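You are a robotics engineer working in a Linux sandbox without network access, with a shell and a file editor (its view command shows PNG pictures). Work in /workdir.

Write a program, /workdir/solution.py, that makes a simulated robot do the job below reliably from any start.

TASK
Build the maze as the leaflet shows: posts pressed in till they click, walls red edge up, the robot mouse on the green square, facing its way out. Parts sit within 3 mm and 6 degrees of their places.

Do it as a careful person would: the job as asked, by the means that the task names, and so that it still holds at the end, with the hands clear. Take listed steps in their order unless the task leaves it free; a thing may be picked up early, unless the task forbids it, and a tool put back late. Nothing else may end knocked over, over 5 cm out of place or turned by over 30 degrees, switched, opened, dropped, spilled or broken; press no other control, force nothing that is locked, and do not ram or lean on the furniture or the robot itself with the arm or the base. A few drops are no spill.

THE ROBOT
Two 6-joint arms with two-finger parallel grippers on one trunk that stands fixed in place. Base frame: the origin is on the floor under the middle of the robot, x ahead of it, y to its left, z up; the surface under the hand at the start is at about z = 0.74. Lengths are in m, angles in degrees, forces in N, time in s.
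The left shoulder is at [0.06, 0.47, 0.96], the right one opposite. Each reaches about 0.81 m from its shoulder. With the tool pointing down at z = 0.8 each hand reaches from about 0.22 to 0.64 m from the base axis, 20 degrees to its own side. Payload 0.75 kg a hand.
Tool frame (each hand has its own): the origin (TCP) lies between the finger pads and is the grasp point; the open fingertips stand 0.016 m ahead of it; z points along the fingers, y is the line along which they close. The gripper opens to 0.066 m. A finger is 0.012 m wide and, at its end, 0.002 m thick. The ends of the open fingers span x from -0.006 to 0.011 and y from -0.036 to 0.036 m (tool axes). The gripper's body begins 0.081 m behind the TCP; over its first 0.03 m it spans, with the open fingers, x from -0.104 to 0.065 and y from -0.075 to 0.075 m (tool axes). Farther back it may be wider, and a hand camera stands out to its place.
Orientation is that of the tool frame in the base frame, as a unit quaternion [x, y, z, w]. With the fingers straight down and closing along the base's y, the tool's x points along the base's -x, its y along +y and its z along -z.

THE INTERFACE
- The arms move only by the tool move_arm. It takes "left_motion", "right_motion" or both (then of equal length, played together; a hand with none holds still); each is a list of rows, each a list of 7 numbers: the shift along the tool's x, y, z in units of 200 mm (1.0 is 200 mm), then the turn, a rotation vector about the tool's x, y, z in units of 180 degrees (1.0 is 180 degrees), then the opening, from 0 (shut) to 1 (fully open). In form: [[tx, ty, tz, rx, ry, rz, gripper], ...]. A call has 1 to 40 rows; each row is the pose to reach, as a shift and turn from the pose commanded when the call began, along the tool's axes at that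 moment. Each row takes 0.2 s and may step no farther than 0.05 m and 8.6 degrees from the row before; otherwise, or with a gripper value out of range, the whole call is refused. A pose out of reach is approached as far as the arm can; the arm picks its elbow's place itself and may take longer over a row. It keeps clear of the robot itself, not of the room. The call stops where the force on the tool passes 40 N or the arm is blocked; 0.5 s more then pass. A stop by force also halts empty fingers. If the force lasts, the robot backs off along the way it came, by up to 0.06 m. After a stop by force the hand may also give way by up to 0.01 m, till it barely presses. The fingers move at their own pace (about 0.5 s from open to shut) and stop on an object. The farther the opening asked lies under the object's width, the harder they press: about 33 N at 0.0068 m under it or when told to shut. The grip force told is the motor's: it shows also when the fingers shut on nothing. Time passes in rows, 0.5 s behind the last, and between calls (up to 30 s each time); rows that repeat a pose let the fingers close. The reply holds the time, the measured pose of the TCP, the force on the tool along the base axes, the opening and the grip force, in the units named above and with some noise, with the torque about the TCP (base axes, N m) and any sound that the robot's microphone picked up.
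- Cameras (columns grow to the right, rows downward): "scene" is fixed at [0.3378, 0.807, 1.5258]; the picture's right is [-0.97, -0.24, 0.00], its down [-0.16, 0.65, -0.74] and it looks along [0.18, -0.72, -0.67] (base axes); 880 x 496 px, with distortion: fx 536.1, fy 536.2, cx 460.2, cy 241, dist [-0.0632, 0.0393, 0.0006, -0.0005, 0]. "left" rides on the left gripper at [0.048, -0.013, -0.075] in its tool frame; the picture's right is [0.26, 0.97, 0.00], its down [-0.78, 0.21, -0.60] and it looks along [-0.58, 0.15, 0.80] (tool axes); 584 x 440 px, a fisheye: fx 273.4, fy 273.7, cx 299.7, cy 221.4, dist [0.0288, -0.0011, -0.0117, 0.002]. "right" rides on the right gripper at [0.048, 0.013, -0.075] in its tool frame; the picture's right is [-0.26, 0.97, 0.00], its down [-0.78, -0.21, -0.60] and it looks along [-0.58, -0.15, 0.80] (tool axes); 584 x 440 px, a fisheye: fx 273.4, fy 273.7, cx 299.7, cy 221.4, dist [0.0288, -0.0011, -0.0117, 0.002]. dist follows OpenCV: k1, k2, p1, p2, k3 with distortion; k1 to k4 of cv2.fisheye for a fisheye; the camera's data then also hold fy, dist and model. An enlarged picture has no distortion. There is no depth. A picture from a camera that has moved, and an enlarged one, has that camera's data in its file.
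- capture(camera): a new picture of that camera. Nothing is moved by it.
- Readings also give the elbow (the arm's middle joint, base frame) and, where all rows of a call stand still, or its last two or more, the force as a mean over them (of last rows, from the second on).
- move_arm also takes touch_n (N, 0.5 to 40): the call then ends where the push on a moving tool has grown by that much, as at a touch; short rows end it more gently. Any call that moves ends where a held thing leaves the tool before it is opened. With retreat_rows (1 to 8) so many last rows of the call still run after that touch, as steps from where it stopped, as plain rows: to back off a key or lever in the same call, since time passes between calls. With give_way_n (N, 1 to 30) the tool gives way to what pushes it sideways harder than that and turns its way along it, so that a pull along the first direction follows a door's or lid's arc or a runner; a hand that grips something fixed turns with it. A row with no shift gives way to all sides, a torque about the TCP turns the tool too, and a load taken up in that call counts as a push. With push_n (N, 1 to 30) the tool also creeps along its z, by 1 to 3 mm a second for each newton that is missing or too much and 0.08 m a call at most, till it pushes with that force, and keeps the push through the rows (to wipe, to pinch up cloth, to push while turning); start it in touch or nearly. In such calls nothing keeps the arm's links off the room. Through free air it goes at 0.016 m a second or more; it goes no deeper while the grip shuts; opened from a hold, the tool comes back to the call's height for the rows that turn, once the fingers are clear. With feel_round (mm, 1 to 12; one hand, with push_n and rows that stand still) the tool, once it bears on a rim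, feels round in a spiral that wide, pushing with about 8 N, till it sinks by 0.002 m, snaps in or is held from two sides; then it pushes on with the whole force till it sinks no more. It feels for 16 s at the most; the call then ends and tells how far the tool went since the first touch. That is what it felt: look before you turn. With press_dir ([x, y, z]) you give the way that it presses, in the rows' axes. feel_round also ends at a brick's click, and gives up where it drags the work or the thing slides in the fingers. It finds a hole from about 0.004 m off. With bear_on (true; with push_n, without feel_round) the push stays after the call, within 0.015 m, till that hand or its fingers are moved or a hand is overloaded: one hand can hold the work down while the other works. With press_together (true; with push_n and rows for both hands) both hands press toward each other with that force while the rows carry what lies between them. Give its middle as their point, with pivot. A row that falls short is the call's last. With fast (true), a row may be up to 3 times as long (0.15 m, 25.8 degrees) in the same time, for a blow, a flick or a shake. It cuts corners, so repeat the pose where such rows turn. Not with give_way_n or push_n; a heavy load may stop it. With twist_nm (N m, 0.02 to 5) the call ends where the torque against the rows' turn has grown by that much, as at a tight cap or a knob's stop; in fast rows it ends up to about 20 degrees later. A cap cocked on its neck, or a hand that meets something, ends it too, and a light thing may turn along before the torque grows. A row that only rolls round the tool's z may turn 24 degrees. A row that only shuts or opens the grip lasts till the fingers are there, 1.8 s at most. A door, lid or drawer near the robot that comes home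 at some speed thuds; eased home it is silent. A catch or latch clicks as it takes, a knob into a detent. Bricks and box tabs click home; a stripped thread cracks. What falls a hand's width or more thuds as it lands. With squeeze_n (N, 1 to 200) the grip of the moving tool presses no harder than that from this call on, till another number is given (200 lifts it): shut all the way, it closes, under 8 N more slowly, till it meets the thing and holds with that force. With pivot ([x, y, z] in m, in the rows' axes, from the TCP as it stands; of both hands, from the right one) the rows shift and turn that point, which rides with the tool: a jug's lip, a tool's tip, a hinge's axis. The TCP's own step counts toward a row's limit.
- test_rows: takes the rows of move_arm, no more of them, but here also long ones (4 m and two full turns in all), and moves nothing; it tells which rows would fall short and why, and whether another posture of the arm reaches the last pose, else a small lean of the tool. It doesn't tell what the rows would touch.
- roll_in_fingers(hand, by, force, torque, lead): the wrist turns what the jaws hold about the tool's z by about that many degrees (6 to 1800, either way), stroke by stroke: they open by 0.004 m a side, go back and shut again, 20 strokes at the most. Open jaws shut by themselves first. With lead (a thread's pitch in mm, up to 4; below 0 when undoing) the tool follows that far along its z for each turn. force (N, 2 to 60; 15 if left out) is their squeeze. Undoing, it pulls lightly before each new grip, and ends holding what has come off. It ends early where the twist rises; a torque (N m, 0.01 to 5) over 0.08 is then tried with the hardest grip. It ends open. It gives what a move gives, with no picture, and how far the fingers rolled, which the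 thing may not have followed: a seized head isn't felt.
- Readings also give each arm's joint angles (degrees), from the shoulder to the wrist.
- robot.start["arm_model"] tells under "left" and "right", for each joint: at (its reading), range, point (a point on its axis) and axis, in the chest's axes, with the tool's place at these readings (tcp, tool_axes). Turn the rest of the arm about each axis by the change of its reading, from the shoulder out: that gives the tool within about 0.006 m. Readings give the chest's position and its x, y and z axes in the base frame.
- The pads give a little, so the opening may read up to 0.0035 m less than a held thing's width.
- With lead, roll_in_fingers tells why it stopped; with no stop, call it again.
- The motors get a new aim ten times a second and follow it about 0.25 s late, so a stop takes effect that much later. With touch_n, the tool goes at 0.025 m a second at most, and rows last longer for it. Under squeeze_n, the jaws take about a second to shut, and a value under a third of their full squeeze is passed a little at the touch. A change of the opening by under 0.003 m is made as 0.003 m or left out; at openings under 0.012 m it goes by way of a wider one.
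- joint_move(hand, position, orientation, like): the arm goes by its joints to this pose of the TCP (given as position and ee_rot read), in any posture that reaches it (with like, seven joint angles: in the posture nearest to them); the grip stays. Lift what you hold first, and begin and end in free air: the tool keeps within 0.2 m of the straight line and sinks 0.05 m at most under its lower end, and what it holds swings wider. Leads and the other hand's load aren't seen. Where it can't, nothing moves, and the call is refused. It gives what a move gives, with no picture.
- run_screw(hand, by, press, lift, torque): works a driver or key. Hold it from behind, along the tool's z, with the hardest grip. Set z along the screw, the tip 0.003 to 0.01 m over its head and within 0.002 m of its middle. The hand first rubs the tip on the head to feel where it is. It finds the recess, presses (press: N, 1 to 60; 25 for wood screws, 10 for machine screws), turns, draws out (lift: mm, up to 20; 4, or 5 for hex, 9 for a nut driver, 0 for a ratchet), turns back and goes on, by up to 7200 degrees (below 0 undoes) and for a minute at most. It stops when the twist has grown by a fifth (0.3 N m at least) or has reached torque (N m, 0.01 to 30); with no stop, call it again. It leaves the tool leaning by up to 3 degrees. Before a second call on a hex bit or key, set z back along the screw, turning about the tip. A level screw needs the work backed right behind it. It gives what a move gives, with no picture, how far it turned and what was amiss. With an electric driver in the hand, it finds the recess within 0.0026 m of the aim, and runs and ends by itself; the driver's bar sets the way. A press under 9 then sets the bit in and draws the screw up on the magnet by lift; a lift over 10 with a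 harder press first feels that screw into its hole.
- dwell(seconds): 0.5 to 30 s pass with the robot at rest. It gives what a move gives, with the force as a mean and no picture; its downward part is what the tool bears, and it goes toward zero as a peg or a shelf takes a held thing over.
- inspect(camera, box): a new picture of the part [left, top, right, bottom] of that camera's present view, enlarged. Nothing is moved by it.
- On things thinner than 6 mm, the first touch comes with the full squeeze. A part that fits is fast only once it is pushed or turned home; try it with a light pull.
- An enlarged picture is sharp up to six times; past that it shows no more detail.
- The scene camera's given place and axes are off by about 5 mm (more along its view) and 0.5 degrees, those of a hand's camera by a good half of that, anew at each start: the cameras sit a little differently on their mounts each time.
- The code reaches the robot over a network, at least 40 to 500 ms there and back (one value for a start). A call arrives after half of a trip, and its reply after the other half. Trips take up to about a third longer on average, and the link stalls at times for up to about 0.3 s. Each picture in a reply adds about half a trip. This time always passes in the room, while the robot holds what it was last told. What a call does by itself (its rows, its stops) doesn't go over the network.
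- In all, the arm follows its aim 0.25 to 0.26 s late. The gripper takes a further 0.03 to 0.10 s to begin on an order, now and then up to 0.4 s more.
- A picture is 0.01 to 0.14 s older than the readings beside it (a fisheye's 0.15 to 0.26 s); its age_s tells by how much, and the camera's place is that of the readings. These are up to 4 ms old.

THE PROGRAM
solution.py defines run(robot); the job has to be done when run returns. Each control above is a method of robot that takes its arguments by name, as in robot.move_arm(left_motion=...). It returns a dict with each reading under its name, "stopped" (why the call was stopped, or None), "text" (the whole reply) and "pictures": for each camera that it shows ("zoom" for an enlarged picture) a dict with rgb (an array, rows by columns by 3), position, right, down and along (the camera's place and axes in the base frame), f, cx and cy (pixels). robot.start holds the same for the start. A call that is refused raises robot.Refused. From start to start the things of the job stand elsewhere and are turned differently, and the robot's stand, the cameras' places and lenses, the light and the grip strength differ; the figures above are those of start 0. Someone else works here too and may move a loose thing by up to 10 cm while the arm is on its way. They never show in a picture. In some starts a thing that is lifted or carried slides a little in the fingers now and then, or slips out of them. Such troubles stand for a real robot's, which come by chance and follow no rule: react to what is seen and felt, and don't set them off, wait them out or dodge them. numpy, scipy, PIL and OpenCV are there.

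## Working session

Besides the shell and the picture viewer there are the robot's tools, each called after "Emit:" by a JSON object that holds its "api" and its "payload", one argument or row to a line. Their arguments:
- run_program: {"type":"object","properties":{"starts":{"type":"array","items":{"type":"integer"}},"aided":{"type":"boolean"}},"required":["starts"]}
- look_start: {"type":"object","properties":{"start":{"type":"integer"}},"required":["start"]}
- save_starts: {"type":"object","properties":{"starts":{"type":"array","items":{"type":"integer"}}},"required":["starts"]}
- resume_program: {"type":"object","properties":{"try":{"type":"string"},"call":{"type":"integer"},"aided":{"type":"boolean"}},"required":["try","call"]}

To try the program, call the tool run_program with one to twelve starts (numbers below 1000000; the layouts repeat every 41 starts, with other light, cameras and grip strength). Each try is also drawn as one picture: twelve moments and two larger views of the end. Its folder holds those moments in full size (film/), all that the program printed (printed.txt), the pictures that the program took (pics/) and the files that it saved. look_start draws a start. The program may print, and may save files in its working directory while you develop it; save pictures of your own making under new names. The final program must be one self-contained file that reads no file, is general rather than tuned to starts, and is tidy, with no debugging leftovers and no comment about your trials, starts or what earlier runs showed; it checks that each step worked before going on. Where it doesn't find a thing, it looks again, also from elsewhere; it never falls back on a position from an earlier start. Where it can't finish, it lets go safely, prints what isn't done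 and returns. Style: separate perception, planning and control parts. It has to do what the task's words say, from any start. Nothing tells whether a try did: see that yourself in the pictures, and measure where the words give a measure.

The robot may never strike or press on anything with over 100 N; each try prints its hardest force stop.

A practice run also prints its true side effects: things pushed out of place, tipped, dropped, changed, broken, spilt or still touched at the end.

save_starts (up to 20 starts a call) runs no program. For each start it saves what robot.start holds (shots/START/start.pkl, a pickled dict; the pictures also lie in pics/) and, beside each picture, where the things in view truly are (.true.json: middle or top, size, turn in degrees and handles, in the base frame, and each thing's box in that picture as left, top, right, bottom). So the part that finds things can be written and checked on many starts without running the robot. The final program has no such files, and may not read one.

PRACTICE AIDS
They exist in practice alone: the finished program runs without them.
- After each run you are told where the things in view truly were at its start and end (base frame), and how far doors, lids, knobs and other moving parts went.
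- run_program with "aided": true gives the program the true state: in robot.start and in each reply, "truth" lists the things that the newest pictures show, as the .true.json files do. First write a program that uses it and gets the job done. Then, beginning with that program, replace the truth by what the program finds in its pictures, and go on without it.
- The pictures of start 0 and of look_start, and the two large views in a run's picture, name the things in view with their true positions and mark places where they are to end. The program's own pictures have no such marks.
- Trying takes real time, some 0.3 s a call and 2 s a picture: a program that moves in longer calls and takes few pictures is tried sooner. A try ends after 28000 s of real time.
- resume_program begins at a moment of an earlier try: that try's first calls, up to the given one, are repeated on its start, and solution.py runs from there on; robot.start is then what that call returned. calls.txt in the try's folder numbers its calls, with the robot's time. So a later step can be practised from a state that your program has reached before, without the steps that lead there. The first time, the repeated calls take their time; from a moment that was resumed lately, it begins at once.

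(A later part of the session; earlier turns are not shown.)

Emit:
{"api": "run_program", "payload": {
  "starts": [2,7,9,11,5,1,4,13],
  "aided": true
}}

```text
start 2: the program ran to its end; ended at 1002 s after 686 calls; force stops 23, the hardest at 63 N; side effects: none; picture: runs/059_start2/film.png
truly, at the start (base frame, m): maze wall middle [0.354, -0.282, 0.76], turned -108.0 degrees; maze wall middle [0.367, -0.184, 0.76], turned -71.0 degrees; maze wall middle [0.541, -0.272, 0.76], turned -82.0 degrees; maze wall middle [0.598, -0.297, 0.76], turned -96.0 degrees; maze wall middle [0.649, -0.286, 0.76], turned -90.0 degrees; maze wall middle [0.686, -0.32, 0.76], turned -88.0 degrees; goal beacon middle [0.645, 0.265, 0.77], turned 90.0 degrees; robot mouse middle [0.743, 0.363, 0.756], turned -64.0 degrees; maze post middle [0.455, 0.325, 0.768], turned -90.0 degrees; maze post middle [0.505, 0.325, 0.768], turned -90.0 degrees; maze post middle [0.555, 0.325, 0.768], turned -90.0 degrees; maze post middle [0.455, 0.275, 0.768], turned -90.0 degrees; maze post middle [0.505, 0.275, 0.768], turned -90.0 degrees; maze post middle [0.555, 0.275, 0.768], turned -90.0 degrees
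truly, at the end (base frame, m): maze wall middle [0.241, -0.29, 0.746], turned -150.0 degrees; maze wall middle [0.605, 0.135, 0.772], turned -90.0 degrees; maze wall middle [0.47, 0.09, 0.772], turned 0.0 degrees; maze wall middle [0.515, 0.045, 0.772], turned -90.0 degrees; maze wall middle [0.649, -0.286, 0.76], turned -90.0 degrees; maze wall middle [0.686, -0.32, 0.76], turned -88.0 degrees; goal beacon middle [0.645, 0.265, 0.77], turned 90.0 degrees; robot mouse middle [0.743, 0.363, 0.756], turned -64.0 degrees; maze post middle [0.515, 0.09, 0.768], turned -1.0 degrees; maze post middle [0.515, 0.0, 0.768], turned -88.0 degrees; maze post middle [0.515, -0.09, 0.768], turned 180.0 degrees; maze post middle [0.605, 0.0, 0.768], turned -180.0 degrees; maze post middle [0.605, 0.09, 0.768], turned 0.0 degrees; maze post middle [0.605, -0.09, 0.768], turned 177.0 degrees; leaflet middle [0.831, -0.029, 0.873], turned -92.0 degrees
: the right arm was held up: stopped in row 3 (right hand): the force on the tool passed its limit at 40 N (the readings are from after the stop); the commanded pose is now the measured one
wall from (2, 2) to (2, 3): the right arm was held up: stopped in row 3 (right hand): the force on the tool passed its limit at 40 N (the readings are from after the stop); the commanded pose is now the measured one
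wall from (2, 2) to (2, 3): the right arm was held up: stopped in row 4 (right hand): the force on the tool passed its limit at 43 N (the readings are from after the stop); the commanded pose is now the measured one
wall from (2, 2) to (2, 3): the right arm was held up: stopped in row 3 (right hand): the force on the tool passed its limit at 40 N (the readings are from after the stop); the commanded pose is now the measured one
wall from (2, 2) to (2, 3): the right arm was held up: stopped in row 4 (right hand): the force on the tool passed its limit at 40 N (the readings are from after the stop); the commanded pose is now the measured one
wall from (2, 2) to (2, 3): the right arm was held up: stopped in row 9 (right hand): the held thing left the tool; the commanded pose is now the measured one
wall from (2, 2) to (2, 3): the left arm was held up: stopped in row 3 (left hand): the force on the tool passed its limit at 40 N (the readings are from after the stop); the commanded pose is now the measured one
wall from (2, 2) to (2, 3): the left arm was held up: stopped in row 3 (left hand): the force on the tool passed its limit at 40 N (the readings are from after the stop); the commanded pose is now the measured one
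wall from (2, 2) to (2, 3): the left arm was held up: stopped in row 3 (left hand): the force on the tool passed its limit at 40 N (the readings are from after the stop); the commanded pose is now the measured one
wall from (2, 2) to (2, 3): the left arm was held up: stopped in row 3 (left hand): the force on the tool passed its limit at 40 N (the readings are from after the stop); the commanded pose is now the measured one
Giving up: the wall from (2, 2) to (2, 3) does not get into place
The hands could not be cleared: the left arm was held up: stopped in row 3 (left hand): the force on the tool passed its limit at 40 N (the readings are from after the stop); the commanded pose is now the measured one
Not done: wall from (2, 2) to (2, 3), wall from (2, 2) to (3, 2), wall from (3, 1) to (3, 2), beacon on the gold square, mouse on the green square

start 7: the program ran to its end; ended at 1144 s after 808 calls; force stops 0; side effects: none; picture: runs/059_start7/film.png
truly, at the start (base frame, m): maze wall middle [0.337, -0.291, 0.76], turned -88.0 degrees; maze wall middle [0.407, -0.26, 0.76], turned -99.0 degrees; maze wall middle [0.524, -0.338, 0.76], turned -69.0 degrees; maze wall middle [0.579, -0.342, 0.76], turned -106.0 degrees; maze wall middle [0.647, -0.278, 0.76], turned -94.0 degrees; maze wall middle [0.685, -0.262, 0.76], turned -83.0 degrees; goal beacon middle [0.645, 0.265, 0.77], turned 90.0 degrees; robot mouse middle [0.731, 0.247, 0.756], turned -38.0 degrees; maze post middle [0.455, 0.325, 0.768], turned -90.0 degrees; maze post middle [0.505, 0.325, 0.768], turned -90.0 degrees; maze post middle [0.555, 0.325, 0.768], turned -90.0 degrees; maze post middle [0.455, 0.275, 0.768], turned -90.0 degrees; maze post middle [0.505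, 0.275, 0.768], turned -90.0 degrees; maze post middle [0.555, 0.275, 0.768], turned -90.0 degrees
truly, at the end (base frame, m): maze wall middle [0.65, 0.001, 0.772], turned 0.0 degrees; maze wall middle [0.47, 0.09, 0.772], turned 0.0 degrees; maze wall middle [0.515, 0.045, 0.772], turned 90.0 degrees; maze wall middle [0.605, 0.135, 0.772], turned 90.0 degrees; maze wall middle [0.605, -0.045, 0.772], turned -90.0 degrees; maze wall middle [0.56, -0.089, 0.772], turned 180.0 degrees; goal beacon middle [0.65, -0.045, 0.77], turned 7.0 degrees; robot mouse middle [0.471, 0.135, 0.768], turned -91.0 degrees; maze post middle [0.515, 0.09, 0.768], turned -91.0 degrees; maze post middle [0.605, 0.09, 0.768], turned 178.0 degrees; maze post middle [0.515, -0.09, 0.768], turned 180.0 degrees; maze post middle [0.605, 0.0, 0.768], turned 180.0 degrees; maze post middle [0.515, 0.0, 0.768], turned -90.0 degrees; maze post middle [0.605, -0.09, 0.768], turned -179.0 degrees
post at (3, 2): the post has slid in the fingers
The maze is built.

start 9: the program ran to its end; ended at 1067 s after 689 calls; force stops 0; side effects: none; picture: runs/059_start9/film.png
truly, at the start (base frame, m): maze wall middle [0.355, -0.191, 0.76], turned -109.0 degrees; maze wall middle [0.47, -0.272, 0.76], turned -127.0 degrees; maze wall middle [0.524, -0.301, 0.76], turned -85.0 degrees; maze wall middle [0.59, -0.265, 0.76], turned -78.0 degrees; maze wall middle [0.629, -0.322, 0.76], turned -92.0 degrees; maze wall middle [0.667, -0.353, 0.76], turned -88.0 degrees; goal beacon middle [0.645, 0.265, 0.77], turned 90.0 degrees; robot mouse middle [0.723, 0.325, 0.756], turned -83.0 degrees; maze post middle [0.455, 0.325, 0.768], turned -90.0 degrees; maze post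 middle [0.505, 0.325, 0.768], turned -90.0 degrees; maze post middle [0.555, 0.325, 0.768], turned -90.0 degrees; maze post middle [0.455, 0.275, 0.768], turned -90.0 degrees; maze post middle [0.505, 0.275, 0.768], turned -90.0 degrees; maze post middle [0.555, 0.275, 0.768], turned -90.0 degrees
truly, at the end (base frame, m): maze wall middle [0.605, -0.045, 0.772], turned 91.0 degrees; maze wall middle [0.47, 0.09, 0.772], turned 0.0 degrees; maze wall middle [0.605, 0.135, 0.772], turned -90.0 degrees; maze wall middle [0.65, 0.0, 0.772], turned 180.0 degrees; maze wall middle [0.515, 0.045, 0.772], turned -90.0 degrees; maze wall middle [0.56, -0.089, 0.772], turned -180.0 degrees; goal beacon middle [0.65, -0.045, 0.77], turned -3.0 degrees; robot mouse middle [0.472, 0.133, 0.768], turned -91.0 degrees; maze post middle [0.515, 0.09, 0.768], turned 1.0 degrees; maze post middle [0.515, 0.0, 0.768], turned -90.0 degrees; maze post middle [0.515, -0.09, 0.768], turned -92.0 degrees; maze post middle [0.605, 0.0, 0.768], turned 179.0 degrees; maze post middle [0.605, 0.09, 0.768], turned 1.0 degrees; maze post middle [0.605, -0.09, 0.768], turned 178.0 degrees
The maze is built.

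start 11: the program ran to its end; ended at 1146 s after 767 calls; force stops 5, the hardest at 60 N; side effects: none; picture: runs/059_start11/film.png
truly, at the start (base frame, m): maze wall middle [0.353, -0.238, 0.76], turned -60.0 degrees; maze wall middle [0.452, -0.314, 0.76], turned -94.0 degrees; maze wall middle [0.521, -0.262, 0.76], turned -121.0 degrees; maze wall middle [0.581, -0.28, 0.76], turned -73.0 degrees; maze wall middle [0.647, -0.333, 0.76], turned -84.0 degrees; maze wall middle [0.684, -0.272, 0.76], turned -95.0 degrees; goal beacon middle [0.645, 0.265, 0.77], turned 90.0 degrees; robot mouse middle [0.606, 0.406, 0.756], turned -98.0 degrees; maze post middle [0.455, 0.325, 0.768], turned -90.0 degrees; maze post middle [0.505, 0.325, 0.768], turned -90.0 degrees; maze post middle [0.555, 0.325, 0.768], turned -90.0 degrees; maze post middle [0.455, 0.275, 0.768], turned -90.0 degrees; maze post middle [0.505, 0.275, 0.768], turned -90.0 degrees; maze post middle [0.555, 0.275, 0.768], turned -90.0 degrees
truly, at the end (base frame, m): maze wall middle [0.637, -0.027, 0.758], turned 120.0 degrees; maze wall middle [0.515, 0.045, 0.772], turned -90.0 degrees; maze wall middle [0.604, 0.135, 0.772], turned -90.0 degrees; maze wall middle [0.47, 0.09, 0.772], turned 0.0 degrees; maze wall middle [0.647, -0.333, 0.76], turned -84.0 degrees; maze wall middle [0.684, -0.272, 0.76], turned -95.0 degrees; goal beacon middle [0.645, 0.265, 0.77], turned 90.0 degrees; robot mouse middle [0.606, 0.406, 0.756], turned -98.0 degrees; maze post middle [0.515, 0.09, 0.768], turned 1.0 degrees; maze post middle [0.515, 0.0, 0.768], turned -90.0 degrees; maze post middle [0.515, -0.09, 0.768], turned -89.0 degrees; maze post middle [0.294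, -0.051, 0.747], turned 161.0 degrees; maze post middle [0.605, 0.09, 0.768], turned 2.0 degrees; maze post middle [0.605, -0.09, 0.768], turned 179.0 degrees; leaflet middle [0.834, -0.041, 0.873], turned -94.0 degrees
wall from (2, 2) to (2, 3): the wall is not where it was put
wall from (2, 2) to (2, 3): the wall does not go in
wall from (2, 2) to (2, 3): the wall does not go in
wall from (2, 2) to (2, 3): the wall does not go in
wall from (2, 2) to (2, 3): the wall does not go in
wall from (2, 2) to (2, 3): the wall does not go in
wall from (2, 2) to (2, 3): the wall does not go in
wall from (2, 2) to (2, 3): the wall does not go in
wall from (2, 2) to (2, 3): the wall does not go in
wall from (2, 2) to (2, 3): the wall does not go in
wall from (2, 2) to (2, 3): the right arm was held up: stopped in row 3 (right hand): the held thing left the tool; the commanded pose is now the measured one
wall from (2, 2) to (2, 3): the right arm was held up: stopped in row 3 (right hand): the force on the tool passed its limit at 40 N (the readings are from after the stop); the commanded pose is now the measured one
wall from (2, 2) to (2, 3): the right arm was held up: stopped in row 3 (right hand): the force on the tool passed its limit at 40 N (the readings are from after the stop); the commanded pose is now the measured one
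Giving up: the wall from (2, 2) to (2, 3) does not get into place
The hands could not be cleared: the right arm was held up: stopped in row 3 (right hand): the force on the tool passed its limit at 48 N (the readings are from after the stop); the commanded pose is now the measured one
Not done: wall from (2, 2) to (2, 3), wall from (2, 2) to (3, 2), wall from (3, 1) to (3, 2), beacon on the gold square, mouse on the green square

start 5: the program ran to its end; ended at 1347 s after 937 calls; force stops 0; side effects: none; picture: runs/059_start5/film.png
truly, at the start (base frame, m): maze wall middle [0.34, -0.266, 0.76], turned -101.0 degrees; maze wall middle [0.452, -0.272, 0.76], turned -78.0 degrees; maze wall middle [0.544, -0.289, 0.76], turned -78.0 degrees; maze wall middle [0.493, -0.338, 0.76], turned -84.0 degrees; maze wall middle [0.601, -0.277, 0.76], turned -122.0 degrees; maze wall middle [0.754, -0.232, 0.76], turned -116.0 degrees; goal beacon middle [0.645, 0.265, 0.77], turned 90.0 degrees; robot mouse middle [0.635, 0.354, 0.756], turned -54.0 degrees; maze post middle [0.455, 0.325, 0.768], turned -90.0 degrees; maze post middle [0.505, 0.325, 0.768], turned -90.0 degrees; maze post middle [0.555, 0.325, 0.768], turned -90.0 degrees; maze post middle [0.455, 0.275, 0.768], turned -90.0 degrees; maze post middle [0.505, 0.275, 0.768], turned -90.0 degrees; maze post middle [0.555, 0.275, 0.768], turned -90.0 degrees
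truly, at the end (base frame, m): maze wall middle [0.605, -0.045, 0.772], turned 90.0 degrees; maze wall middle [0.47, 0.09, 0.772], turned 0.0 degrees; maze wall middle [0.515, 0.045, 0.772], turned -90.0 degrees; maze wall middle [0.65, 0.0, 0.772], turned -180.0 degrees; maze wall middle [0.605, 0.135, 0.772], turned -90.0 degrees; maze wall middle [0.56, -0.09, 0.772], turned 0.0 degrees; goal beacon middle [0.65, -0.045, 0.77], turned -12.0 degrees; robot mouse middle [0.47, 0.135, 0.768], turned -91.0 degrees; maze post middle [0.515, 0.09, 0.768], turned -1.0 degrees; maze post middle [0.515, 0.0, 0.768], turned -89.0 degrees; maze post middle [0.515, -0.09, 0.768], turned 179.0 degrees; maze post middle [0.605, 0.0, 0.768], turned 179.0 degrees; maze post middle [0.605, 0.09, 0.768], turned -1.0 degrees; maze post middle [0.605, -0.09, 0.768], turned 180.0 degrees
post at (2, 2): the post has slid in the fingers
wall from (2, 2) to (3, 2): the wall has slid in the fingers
wall from (3, 1) to (3, 2): the wall has slid in the fingers
wall from (3, 1) to (3, 2): the wall has slid in the fingers
wall from (3, 1) to (3, 2): the wall is not where it was put
wall from (3, 1) to (3, 2): the wall has been moved
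mouse on the green square: the mouse does not go in
mouse on the green square: the mouse does not go in
mouse on the green square: the mouse does not go in
mouse on the green square: the mouse has slid in the fingers
The maze is built.

start 1: the program ran to its end; ended at 1039 s after 820 calls; force stops 0; side effects: none; picture: runs/059_start1/film.png
truly, at the start (base frame, m): maze wall middle [0.311, -0.216, 0.76], turned -91.0 degrees; maze wall middle [0.494, -0.297, 0.76], turned -106.0 degrees; maze wall middle [0.549, -0.317, 0.76], turned -94.0 degrees; maze wall middle [0.589, -0.314, 0.76], turned -80.0 degrees; maze wall middle [0.63, -0.269, 0.76], turned -91.0 degrees; maze wall middle [0.668, -0.339, 0.76], turned -79.0 degrees; goal beacon middle [0.645, 0.265, 0.77], turned 90.0 degrees; robot mouse middle [0.756, 0.328, 0.756], turned -78.0 degrees; maze post middle [0.455, 0.325, 0.768], turned -90.0 degrees; maze post middle [0.505, 0.325, 0.768], turned -90.0 degrees; maze post middle [0.555, 0.325, 0.768], turned -90.0 degrees; maze post middle [0.455, 0.275, 0.768], turned -90.0 degrees; maze post middle [0.505, 0.275, 0.768], turned -90.0 degrees; maze post middle [0.555, 0.275, 0.768], turned -90.0 degrees
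truly, at the end (base frame, m): maze wall middle [0.606, 0.135, 0.772], turned -90.0 degrees; maze wall middle [0.47, 0.09, 0.772], turned 0.0 degrees; maze wall middle [0.515, 0.045, 0.772], turned -90.0 degrees; maze wall middle [0.65, 0.0, 0.772], turned 180.0 degrees; maze wall middle [0.605, -0.045, 0.772], turned -90.0 degrees; maze wall middle [0.56, -0.089, 0.772], turned -180.0 degrees; goal beacon middle [0.65, -0.045, 0.77], turned 15.0 degrees; robot mouse middle [0.472, 0.134, 0.768], turned -90.0 degrees; maze post middle [0.515, 0.09, 0.768], turned 0.0 degrees; maze post middle [0.515, 0.0, 0.768], turned -90.0 degrees; maze post middle [0.515, -0.09, 0.768], turned -90.0 degrees; maze post middle [0.605, 0.0, 0.768], turned 180.0 degrees; maze post middle [0.605, 0.09, 0.768], turned -1.0 degrees; maze post middle [0.605, -0.09, 0.768], turned -92.0 degrees
post at (3, 2): the post has slid in the fingers
post at (3, 2): the post has slid in the fingers
The maze is built.

start 4: the program ran to its end; ended at 891 s after 651 calls; force stops 0; side effects: none; picture: runs/059_start4/film.png
truly, at the start (base frame, m): maze wall middle [0.334, -0.236, 0.76], turned -69.0 degrees; maze wall middle [0.473, -0.325, 0.76], turned -71.0 degrees; maze wall middle [0.422, -0.268, 0.76], turned -102.0 degrees; maze wall middle [0.565, -0.279, 0.76], turned -120.0 degrees; maze wall middle [0.634, -0.335, 0.76], turned -75.0 degrees; maze wall middle [0.713, -0.316, 0.76], turned -94.0 degrees; goal beacon middle [0.645, 0.265, 0.77], turned 90.0 degrees; robot mouse middle [0.541, 0.415, 0.756], turned -87.0 degrees; maze post middle [0.455, 0.325, 0.768], turned -90.0 degrees; maze post middle [0.505, 0.325, 0.768], turned -90.0 degrees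; maze post middle [0.555, 0.325, 0.768], turned -90.0 degrees; maze post middle [0.455, 0.275, 0.768], turned -90.0 degrees; maze post middle [0.505, 0.275, 0.768], turned -90.0 degrees; maze post middle [0.555, 0.275, 0.768], turned -90.0 degrees
truly, at the end (base frame, m): maze wall middle [0.65, 0.0, 0.772], turned 179.0 degrees; maze wall middle [0.515, 0.045, 0.772], turned -90.0 degrees; maze wall middle [0.47, 0.09, 0.772], turned 0.0 degrees; maze wall middle [0.605, 0.135, 0.772], turned -90.0 degrees; maze wall middle [0.605, -0.045, 0.772], turned 90.0 degrees; maze wall middle [0.56, -0.089, 0.772], turned -180.0 degrees; goal beacon middle [0.65, -0.045, 0.77], turned -5.0 degrees; robot mouse middle [0.471, 0.135, 0.768], turned -91.0 degrees; maze post middle [0.515, 0.09, 0.768], turned 1.0 degrees; maze post middle [0.515, 0.0, 0.768], turned -90.0 degrees; maze post middle [0.515, -0.09, 0.768], turned -90.0 degrees; maze post middle [0.605, 0.0, 0.768], turned -177.0 degrees; maze post middle [0.605, 0.09, 0.768], turned 1.0 degrees; maze post middle [0.605, -0.09, 0.768], turned 178.0 degrees
post at (3, 1): the post has slid in the fingers
The maze is built.

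start 13: the program ran to its end; ended at 1179 s after 709 calls; force stops 0; side effects: none; picture: runs/059_start13/film.png
truly, at the start (base frame, m): maze wall middle [0.378, -0.312, 0.76], turned -110.0 degrees; maze wall middle [0.443, -0.263, 0.76], turned -106.0 degrees; maze wall middle [0.544, -0.285, 0.76], turned -77.0 degrees; maze wall middle [0.595, -0.343, 0.76], turned -89.0 degrees; maze wall middle [0.642, -0.323, 0.76], turned -99.0 degrees; maze wall middle [0.749, -0.227, 0.76], turned -97.0 degrees; goal beacon middle [0.645, 0.265, 0.77], turned 90.0 degrees; robot mouse middle [0.689, 0.342, 0.756], turned -79.0 degrees; maze post middle [0.455, 0.325, 0.768], turned -90.0 degrees; maze post middle [0.505, 0.325, 0.768], turned -90.0 degrees; maze post middle [0.555, 0.325, 0.768], turned -90.0 degrees; maze post middle [0.455, 0.275, 0.768], turned -90.0 degrees; maze post middle [0.505, 0.275, 0.768], turned -90.0 degrees; maze post middle [0.555, 0.275, 0.768], turned -90.0 degrees
truly, at the end (base frame, m): maze wall middle [0.605, -0.045, 0.772], turned -90.0 degrees; maze wall middle [0.605, 0.135, 0.772], turned -90.0 degrees; maze wall middle [0.47, 0.09, 0.772], turned 0.0 degrees; maze wall middle [0.515, 0.045, 0.772], turned -90.0 degrees; maze wall middle [0.65, 0.0, 0.772], turned -180.0 degrees; maze wall middle [0.56, -0.09, 0.772], turned -180.0 degrees; goal beacon middle [0.65, -0.045, 0.77], turned 0.0 degrees; robot mouse middle [0.47, 0.133, 0.768], turned -90.0 degrees; maze post middle [0.515, 0.09, 0.768], turned 0.0 degrees; maze post middle [0.515, 0.0, 0.768], turned -90.0 degrees; maze post middle [0.515, -0.09, 0.768], turned -90.0 degrees; maze post middle [0.605, 0.0, 0.768], turned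 180.0 degrees; maze post middle [0.605, 0.09, 0.768], turned 0.0 degrees; maze post middle [0.605, -0.09, 0.768], turned -180.0 degrees
The maze is built.
```

```bash
cd /workdir; f=runs/059_start2/trace.txt; n=$(grep -n TROUBLE $f | head -1 | cut -d: -f1); sed -n "$((n-16)),$((n+62))p" $f | grep -vE "CHECKPOINT|joint_move|recheck" | cut -c1-190 | sed 's/ (the readings.*//'
```

```text
[154 p53]   way right 0.00 0 4.00 10
[155 p53]   way left 0.00 0 2.00 11
[157 p54] locate post 174 177 [-105.68  275.36    0.67] moved [-0.43  0.56  0.67  0.22 -0.22  0.13] TRUE d [ 0.7 -0.3 -0.2] dyaw -0.1 tilt 0/0.3
[157 p54]    from [-7.7   1.38 30.54]
[158 p54]    down 13.77 [-2.09 -0.7  13.06]
[159 p54]    down 5.38 [-0.43 -0.44  5.9 ]
[160 p54]    down 1.19 [-0.47 -0.53  0.83]
[161 p54]    down 0.00 [ 0.08  0.61 -0.67]
[162 p54] clasp 18.40 19.80 [-4.8   4.05  2.7 ] [ 0.92 -0.4   0.19]
[163 p54]    draw [-0.95  0.01  3.28] [-1.1  1.4 -6.2]
[164 p54]    draw [-0.53  0.29 11.76] [-0.5  0.  -5. ]
[166 p55] examine 164 187 slip [ 0.93 -0.31 -0.34  0.22 -0.42 -0.57] board 0 0 [0. 0. 0.] at [-106.52  276.58   46.42] TRUE d [ 0.5 -0.4 -0.9] dyaw -0.3 tilt 1/0.7
[166 p55] == PUT post goal [45.   0.   1.5] l lean 40 hd -45 roll 1 J2 65 J4 5 J5 35 cost 2.56
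[166 p55]   way left 130.00 0 2.00 13
[168 p56] examine 168 187 slip [ 0.04  0.19  0.26 -6.85  0.24 -7.71] board 122 135 [-0.28 -0.68 -0.16] at [37.25  4.74 24.81] TRUE d [ 0.8 -0.6 -0.3] dyaw -0.2 tilt 1/0.4
[168 p56] TROUBLE the post has slid in the fingers
[170 p56]    draw [0.09 0.65 4.84] [-8.4  8.2 -0.5]
[171 p56]    draw [ 1.41  0.26 16.56] [-4.2  4.5 -3.3]
[172 p56] == PUT post goal [45.   0.   1.5] l lean 40 hd -55 roll 0 J2 66 J4 18 J5 39 cost 7.53
[172 p56]   way left 0.00 0 2.00 2
[174 p57] examine 161 186 slip [-0.01 -0.02 -0.04 -0.11 -0.21 -0.24] board 131 146 [-0.2  -0.47 -0.36] at [37.37  3.72 24.43] TRUE d [ 0.6 -0.8  0.1] dyaw -0.4 tilt 0/0.3
[174 p57]  twist [ 0.34  0.03 -0.37]
[174 p57]    from [-5.17 -2.22 14.43]
[175 p57]    down 5.72 [-2.9  -1.76  6.46]
[176 p57]    down 1.36 [-0.53 -0.86  1.78]
[177 p57]    down 0.00 [ 0.04 -0.77  1.48]
[178 p57]    fix [ 0.2  -0.64  1.59]
[179 p57]    fix [ 0.39 -0.5  -0.43]
[180 p57]    feel [-2.  0.] [-1.59 -0.45 -0.7 ] [-17.43  -0.79   5.7 ]
[181 p57]    feel [-1.59 -0.45] [-0.62  0.84 -2.29] [-16.99  -0.68   3.8 ]
[182 p57]    feel [-0.62  0.84] [-0.61  0.6  -5.31] [-19.48  -1.78   3.1 ]
[183 p57]    sink [45.07  0.98  0.41] [-14.1   9.4   3.8]
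[184 p57] release
[185 p57]    draw [ 4.89  0.36 23.87] [-16.1  12.4   1.3]
[187 p58] check post 157 179 [44.54  0.61  1.97] moved [-0.46  0.61  1.97 -0.   -0.01  0.46] TRUE d [ 0.5 -0.6 -0.5] dyaw -0.5 tilt 0/0.0
[187 p58]   way left 0.00 0 2.00 2
[188 p58]    from [-4.21 -1.42 15.21]
[189 p58]    down 6.11 [-1.66 -0.47  6.72]
[190 p58]    down 1.55 [-0.24 -0.41  1.43]
[191 p58]    down 0.00 [ 0.49 -0.46  0.52]
[192 p58]    sink [44.49  0.35  0.43] [-12.8  10.5   2.3]
[192 p58]  touch [-0.04 -0.27 -1.07] [-12.8  10.5   2.3]
[193 p58]  push 6 [ 1.01  0.99 -2.07] [ 8.  -6.9  8.3] False
[194 p58] TEXT move_arm None ['heard: snap']
[194 p58]  push 11 [ 0.61  0.77 -2.99] [-5.1  4.4 13.8] True
[196 p58] == TAKE post [ -5.64 324.95   0.  ] l lean 40 hd -89 roll 0 J2 45 J4 47 J5 61 [ 0.  0. 30.] skew 0.00 cost 0.35
[196 p58]   way left 80.00 0 0.36 10
[198 p59] locate post 143 178 [ -5.6  325.22   0.86] moved [ 0.04  0.27  0.86 -0.18 -0.07 -0.34] TRUE d [ 0.6 -0.3 -0.4] dyaw -0.2 tilt 0/0.2
[198 p59]    from [-6.76 -0.76 30.3 ]
[199 p59]    down 13.65 [-1.76  0.09 13.4 ]
[200 p59]    down 5.32 [-1.75 -0.09  6.01]
[201 p59]    down 1.16 [-0.5   0.29  1.81]
[202 p59]    down 0.00 [0.08 0.05 0.11]
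[203 p59] clasp 13.10 14.00 [-8.98  0.11  2.88] [ 1.31 -0.61  0.11]
[204 p59]    draw [-0.22 -0.18  3.4 ] [ 8.   0.3 -5.5]
[205 p59]    draw [-1.   -0.77 11.2 ] [ 5.8 -0.1 -5. ]
[207 p60] examine 155 180 slip [ 1.91 -0.12 -0.01  0.82 -0.16  0.73] board 57 110 [ 0.33 -0.7   0.03] at [ -7.2  325.2   45.97] TRUE d [-0.  -0.3 -0.5] dyaw -0.0 tilt 1/0.8
[207 p60] == PUT post relay [-45.    0.    1.5] l lean 40 hd -89 roll 0 J2 58 J4 42 J5 48 cost 6.80
[207 p60]   way left 130.00 0 2.00 10
[209 p61] examine 154 180 slip [-0.02 -0.04 -0.02  0.06 -0.22 -0.04] board 130 153 [-0.17  0.22  0.28] at [-52.42   3.69  25.93] TRUE d [ 0.4 -0.7 -0.4] dyaw 0.1 tilt 0/0.2
[209 p61]  twist [0.21 0.06 0.1 ]
[209 p61]    from [-4.78 -2.8  15.93]
[210 p61]    down 6.46 [-1.58 -1.46  7.43]
[211 p61]    down 1.73 [ 0.15 -1.22  2.54]
[212 p61]    down 0.00 [ 0.22 -1.22  0.73]
[213 p61]    fix [ 0.71 -1.19 -0.14]
[214 p61]    fix [ 0.79 -1.12 -0.15]
[215 p61]    fix [ 0.94 -0.98 -0.15]
[216 p61]    feel [-2.  0.] [-2.07 -0.96 -0.55] [-13.04  -2.43   4.4 ]
[217 p61]    feel [-2.07 -0.96] [-1.9  -0.86 -0.53] [-12.27  -2.2    4.7 ]
[218 p61]    feel [-1.07  0.  ] [-0.25  0.03 -0.52] [-7.48 -0.84  3.  ]
[219 p61]    feel [0.25 0.  ] [-0.26  0.18 -1.02] [-10.87  -1.33   4.  ]
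[220 p61]    feel [-0.26  0.18] [-0.24  0.17 -1.02] [-11.42  -1.9    5.3 ]
[221 p61]    feel [0.74 0.  ] [-0.07  0.36 -1.13] [-16.89  -0.8    4.8 ]
[222 p61]    feel [1.74 0.  ] [-0.39  1.27 -4.04] [-13.1   -3.21   3.4 ]
```

```bash
cd /workdir; ls runs | tail -12; wc -l src/*.py; grep -n TROUBLE runs/059_start2/trace.txt | head -30
```

```text
057_start8
058_start14
058_start16
058_start3
059_start1
059_start11
059_start13
059_start2
059_start4
059_start5
059_start7
059_start9
   193 src/00_head.py
   231 src/10_kit.py
   225 src/20_vision.py
   323 src/25_finders.py
   141 src/30_arm.py
   357 src/40_plan.py
   287 src/50_control.py
   555 src/60_job.py
  2312 total
180:[168 p56] TROUBLE the post has slid in the fingers
623:[552 p101] TROUBLE the right arm was held up: stopped in row 7 (right hand): the held thing left the tool; the commanded pose is now the measured one
669:[594 p116] TROUBLE the right arm was held up: stopped in row 3 (right hand): the force on the tool passed its limit at 40 N (the readings are from after the stop); the commanded pose is now the measured one
682:[601 p116] TROUBLE the right arm was held up: stopped in row 3 (right hand): the force on the tool passed its limit at 40 N (the readings are from after the stop); the commanded pose is now the measured one
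695:[608 p116] TROUBLE the right arm was held up: stopped in row 3 (right hand): the force on the tool passed its limit at 40 N (the readings are from after the stop); the commanded pose is now the measured one
706:[614 p116] TROUBLE the right arm was held up: stopped in row 3 (right hand): the force on the tool passed its limit at 40 N (the readings are from after the stop); the commanded pose is now the measured one
719:[621 p116] TROUBLE the right arm was held up: stopped in row 4 (right hand): the force on the tool passed its limit at 43 N (the readings are from after the stop); the commanded pose is now the measured one
732:[628 p116] TROUBLE the right arm was held up: stopped in row 3 (right hand): the force on the tool passed its limit at 40 N (the readings are from after the stop); the commanded pose is now the measured one
745:[635 p116] TROUBLE the right arm was held up: stopped in row 4 (right hand): the force on the tool passed its limit at 40 N (the readings are from after the stop); the commanded pose is now the measured one
758:[642 p116] TROUBLE the right arm was held up: stopped in row 9 (right hand): the held thing left the tool; the commanded pose is now the measured one
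792:[660 p119] TROUBLE the left arm was held up: stopped in row 3 (left hand): the force on the tool passed its limit at 40 N (the readings are from after the stop); the commanded pose is now the measured one
803:[666 p119] TROUBLE the left arm was held up: stopped in row 3 (left hand): the force on the tool passed its limit at 40 N (the readings are from after the stop); the commanded pose is now the measured one
814:[672 p119] TROUBLE the left arm was held up: stopped in row 3 (left hand): the force on the tool passed its limit at 40 N (the readings are from after the stop); the commanded pose is now the measured one
827:[679 p119] TROUBLE the left arm was held up: stopped in row 3 (left hand): the force on the tool passed its limit at 40 N (the readings are from after the stop); the commanded pose is now the measured one
```

```bash
cd /workdir; cat src/50_control.py
```

```text
# ----------------------------------------------------------------------------
# Control
# ----------------------------------------------------------------------------

FULL_OPENING = 66 * MM
ONWARD = np.array([0, 1, -1.5, 0, 0.5, 0]) * DEG
SLANT = 0.15
CUBE = np.array(list(itertools.product(np.linspace(-1, 1, 17), repeat=3)))


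class Friction:
    """A joint moves only once its aim leads it by its sag plus or minus its drag.

    Both grow with the weight's lever.  Each turn of the tool leaves the motors'
    aims a little off; that offset is learnt anew from the moves that follow.
    """

    SAG = np.array([0, 2.4, 1.85, 2.5, 1.2, 0]) * DEG
    DRAG = np.array([0.26, 0, 0.42, 0.2, 0.18, 0.2]) * DEG
    LOAD_DRAG = np.array([0, 1.35, 0, 0, 0, 0]) * DEG
    STIFFNESS = np.array([1.4, 4.4, 4.0, 0.4, 1.5, 0.3]) / DEG

    def __init__(self, chain):
        self.chain, self.offset = chain, np.zeros(6)

    def band(self, q, fine=True):
        """Sag and drag in a posture."""
        levers = self.chain.forward(q)[1][2]
        return self.SAG * levers + fine * self.offset, self.DRAG + self.LOAD_DRAG * np.abs(levers)

    def follow(self, q, aims, fine=True):
        sag, drag = self.band(q, fine)
        return np.clip(q, aims - sag - drag, aims - sag + drag)

    def learn(self, before, aims, after, turned):
        q = before
        for aim in aims:
            q = self.follow(q, aim, not turned)
        if turned:
            self.offset = (q - after) * [0, 1, 1, 1, 1, 1]
            return
        sag, drag = self.band(after)
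        lead, step = aims[-1] - after - sag, after - before
        edge = np.where(np.abs(step) > 0.4 * drag, np.sign(step) * drag, np.clip(lead, -drag, drag))
        self.offset[1:] = np.clip(self.offset + 0.6 * (lead - edge), -2.5 * DEG, 2.5 * DEG)[1:]


class Hand:
    """One arm with its gripper and camera, steered joint by joint."""

    def __init__(self, robot, name):
        start = robot.start
        self.robot, self.name = robot, name
        self.side = 1 if name == "left" else -1
        chest = pose(start["chest position"], orthonormal(start["chest axes"]))
        self.chain = Chain(start["arm_model"][name], chest)
        self.low = self.chain.low + np.array([5, 5, 20, 8, 113, 8]) * DEG
        self.high = self.chain.high - np.array([5, 1, 10, 8, 6, 8]) * DEG
        self.read(start)
        picture = start["pictures"][name]
        self.lens, self.picture_size = Lens(picture), np.array(picture["rgb"].shape[1::-1])
        self.model = Calibration(self.chain, inv(self.told) @ View(picture).told)
        self.friction, self.shape = Friction(self.chain), Shape(self.side)
        self.home = np.array([10, -5, 105, 0, 70, 0]) * DEG
        self.other, self.clicked = None, False
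        self.opening = FULL_OPENING
        self.aim = self.q.copy()

    def read(self, reply):
        def value(key):
            return reply[f"{self.name}_{key}"]

        self.reply = reply
        self.told = pose(value("position"), Rotation.from_quat(value("ee_rot")).as_matrix())
        self.q = self.chain.angles(self.told, np.radians(value("joint angles"))[JOINTS], 0.06 * DEG)
        self.width = value("grip_width")
        self.force = np.array(reply.get(f"{self.name}_mean force", value("force")))

    @property
    def tool(self):
        return self.model.tool(self.q)

    def stance(self, position, heading, lean):
        """A pose of the left hand, in metres and degrees, or its mirror image for the right."""
        return tool_pose(np.array(position) * [1, self.side, 1], self.side * heading * DEG, lean * DEG)

    def solve(self, goal, near=None):
        return self.model.solve(goal, self.q if near is None else near, self.low, self.high)

    def jump(self, T):
        """Go to a pose in the base frame; this also fixes what the arm is told."""
        self.read(self.robot.joint_move(hand=self.name, position=T[:3, 3].tolist(),
                                        orientation=Rotation.from_matrix(T[:3, :3]).as_quat().tolist()))
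        self.aim = self.q.copy()
        for _ in range(4):
            F, J = self.chain.forward(self.aim)
            self.aim += np.linalg.solve(J, gap6(T, F))

    def play(self, aims, pace=0.04, rest=0, free=True):
        """Lead the joints through the aims, in rows of at most pace metres."""
        steps, q = [], self.aim
        for aim in aims:
            aim = np.clip(aim, self.low - 6 * DEG, self.high + 0.9 * DEG)
            count = 1
            while True:
                path = np.linspace(q, aim, count + 1)
                poses = [self.chain.forward(p)[0] for p in path]
                gaps = np.array([gap6(a, b) for a, b in zip(poses, poses[1:])])
                excess = max(np.linalg.norm(gaps[:, :3], axis=1).max() / pace,
                             np.linalg.norm(gaps[:, 3:], axis=1).max() / min(8.3 * DEG, pace / 0.2))
                if excess <= 1:
                    break
                count = max(count + 1, int(count * excess))
            steps += list(path[1:])
            q = aim
        steps += steps[-1:] * rest
        for first in range(0, len(steps), 40):
            batch, before = steps[first:first + 40], self.q
            command = self.chain.forward(self.aim)[0]
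            rows = [np.r_[log6(inv(command) @ self.chain.forward(aim)[0]) / np.repeat([0.2, np.pi], 3),
                          self.opening / FULL_OPENING].tolist() for aim in batch]
            reply = self.robot.move_arm(**{f"{self.name}_motion": rows})
            self.read(reply)
            self.aim = batch[-1]
            keep('move', (self.name, before, self.q, np.array(batch), np.array(self.friction.band(self.q)), self.force, free, self.friction.offset.copy(), rows[-1], self.width))  # dbg
            self.clicked |= "snap" in str(reply.get("heard"))
            if reply["stopped"] or "out of reach" in reply["text"]:
                self.jump(raised(self.told, 15 * MM))
                raise Trouble(f"the {self.name} arm was held up: {reply['stopped'] or 'out of reach'}")
            if free:
                self.friction.learn(before, batch, self.q, np.abs(np.array(rows)[:, 3:6]).max() > 3e-4)

    def travel(self, path, pace=0.04, rest=0, lead=None):
        """Go through joint positions without looking at the result; a lead makes the tool press."""
        aims, q = [], self.q
        for goal in path:
            sag, drag = self.friction.band(goal, False)
            aims.append(goal + sag + drag * np.tanh((goal - q) / (0.3 * DEG)))
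            q = goal
        self.play(aims if lead is None else aims + lead, pace, rest, lead is None)

    def shifted(self, step):
        """The aims after the first three joints' step, with the tool's turn kept."""
        command, aim = self.chain.forward(self.aim)[0], self.aim + np.r_[step, 0, 0, 0]
        for _ in range(3):
            F, J = self.chain.forward(aim)
            aim[3:] += np.linalg.solve(J[3:, 3:], gap6(command, F)[3:])
        return aim

    def bearings(self, point):
        """Axes at a point: away from the shoulder, sideways and up."""
        out = unit((point - apply(self.model.base, self.chain.points[1])) * [1, 1, 0])
        return np.array([out, np.cross(EZ, out), EZ])

    def steer(self, point, goal, onward=False, free=True):
        """Shift the command, without turning it, so that a point on the tool comes to the goal.

        Onward, shoulder and elbow keep to the way that takes the hand out and
        down: they have no slack to take up, so the point goes straight.
        """
        T, J = self.model.forward(self.q)
        here = apply(T, point)
        effect = J[:3] + np.cross(J[3:].T, here - T[:3, 3]).T
        K = self.chain.forward(self.aim)[1]
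        linked = np.vstack([np.eye(3), -np.linalg.solve(K[3:, 3:], K[3:, :3])])
        sag, drag = self.friction.band(self.q)
        weights = self.bearings(here).T * [0.6, 1, 0.5]
        best, span = np.zeros(3), 2.5 * DEG + 6 * np.linalg.norm(goal - here)
        for _ in range(4):
            trials = best + span * CUBE
            aims = self.aim + trials @ linked.T
            ends = self.friction.follow(self.q, aims)
            misses = (here + (ends - self.q) @ effect.T - goal) @ weights
            slack = 0.5 * onward * (drag - np.sign(ONWARD) * (aims - ends - sag))[:, 1:3]
            best = trials[(np.hstack([misses, slack, 0.03 * trials]) ** 2).sum(1).argmin()]
            span /= 4
        self.play([self.shifted(best)], rest=int(np.abs(best).max() > 1.5 * DEG), free=free)

    def grip(self, opening):
        self.opening = opening
        self.play([self.aim], rest=1, free=False)

    def miss(self, point, goal):
        """Where a point on the tool is, seen from the goal: outward, sideways and up."""
        return self.bearings(goal) @ (apply(self.tool, point) - goal)

    def settle(self, point, goal, tolerance, tries=6):
        """Steer until a point on the tool is near enough to the goal."""
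        for _ in range(tries):
            trace('   miss', self.miss(point, goal) / MM)  # dbg
            if np.linalg.norm(self.miss(point, goal)) < tolerance:
                return
            self.steer(point, goal)

    def descend(self, point, goal, tolerance):
        """Bring a point on the tool down to the goal, slanting onward all the way."""
        axes = self.bearings(goal)
        out, _, height = self.miss(point, goal)
        trace('   from', self.miss(point, goal) / MM)  # dbg
        if out > 0.5 * MM:
            height = max(height, 12 * MM)
            self.steer(point, goal + [-3 * MM - SLANT * height, 0, height + 3 * MM] @ axes)
            trace('   back', self.miss(point, goal) / MM)  # dbg
        while height > 0:
            height = max(0.5 * height - 1.5 * MM, 0)
            self.steer(point, goal + [-SLANT * height, 0, height] @ axes, True)
            trace('   down', height / MM, self.miss(point, goal) / MM)  # dbg
            if self.miss(point, goal)[2] > height + 7.5 * MM:
                raise Trouble(f"the {self.name} hand has met something on its way down")
        for _ in range(3):
            out, side, height = self.miss(point, goal)
            if abs(side) < tolerance and out > -1.5 * MM and height < 1.5 * MM:
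                break
            self.steer(point, goal + [max(out, 0), 0, min(height, 0)] @ axes, True)
            trace('   fix', self.miss(point, goal) / MM)  # dbg

    def feel_in(self, point, mouth):
        """Drag a point outward over the mouth of a hole, bearing lightly, till it drops in."""
        axes = self.bearings(mouth)
        target, before = np.array([-2 * MM, 0]), self.miss(point, mouth)[2]
        for _ in range(12):
            self.steer(point, mouth + np.r_[target, min(before, 0) - 2.5 * MM] @ axes, True, free=False)
            miss = self.miss(point, mouth)
            trace('   feel', target / MM, miss / MM, axes @ self.force)  # dbg
            if miss[2] < -2.8 * MM:
                return True
            sinking = miss[2] < min(before, 0) - 0.5 * MM
            target = miss[:2] if sinking else np.array([max(target[0], miss[0] - 0.5 * MM) + 1 * MM, 0])
            before = miss[2]
            if target[0] > 3.5 * MM:
                break
        return False

    def sink(self, point, level, stride):
        """Lower a guided point straight down to a level.  Returns how far above it that ends."""
        stalls, here = 0, apply(self.tool, point)
        while here[2] > level + 0.7 * MM and stalls < 3:
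            before = here[2]
            self.steer(point, np.r_[here[:2], max(here[2] - stride, level) - stalls * 3 * MM], True, free=False)
            here = apply(self.tool, point)
            stalls += here[2] > before - 0.7 * MM
            trace('   sink', (here - [0, 0, level]) / MM, self.force)  # dbg
            if here[2] < level + 2 * MM and stalls:
                break
        return here[2] - level

    def draw(self, point, heights):
        """Lift a guided point straight up, in steps."""
        start = apply(self.tool, point)
        for height in heights:
            self.steer(point, start + height * EZ, free=False)
            trace('   draw', self.miss(point, start) / MM, self.force)  # dbg

    def glide(self, goal, pace=0.02, rest=0, lead=None):
        """Move the tool to the goal along a straight line."""
        start, q, path = self.tool, self.q, []
        gap = gap6(goal, start)
        count = 1 + int(max(np.linalg.norm(gap[:3]) / pace, np.linalg.norm(gap[3:]) / 0.1))
        for share in np.arange(1, count + 1) / count:
            q = self.solve(nudged(start, share * gap), q)[0]
            path.append(q)
        self.travel(path, pace, rest, lead)

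    def lead(self, point, force, q):
        """How far the joints' aims must lie beyond q for a point on the tool to press with the force."""
        T, J = self.model.forward(q)
        return force @ (J[:3] + np.cross(J[3:].T, T[:3, :3] @ point).T) / Friction.STIFFNESS

    def push(self, point, force, q):
        lead, (sag, drag) = self.lead(point, force, q), self.friction.band(q)
        self.play([q + sag + lead + drag * np.tanh(3 * lead / drag)], 0.01, 1, False)

    def picture(self, point=None, half=150):
        """A picture from this hand's camera, enlarged around the point if one is given."""
        if point is None:
            view = View(self.robot.capture(camera=self.name)["pictures"][self.name])
        else:
            centre = self.lens.project(apply(inv(self.model.camera(self.q)), point)[None])[0]
            centre = np.clip(centre, half, self.picture_size - half)
            window = [int(v) for v in np.r_[centre - half, centre + half]]
            view = View(self.robot.inspect(camera=self.name, box=window)["pictures"]["zoom"])
        self.q = self.chain.angles(view.told @ inv(self.model.told_mount), self.q, 0.03 * DEG)
        view.pose = self.model.camera(self.q)
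        view.blinds = self.shape.solids(inv(self.model.mount), self.width)[:2]
        return view
```

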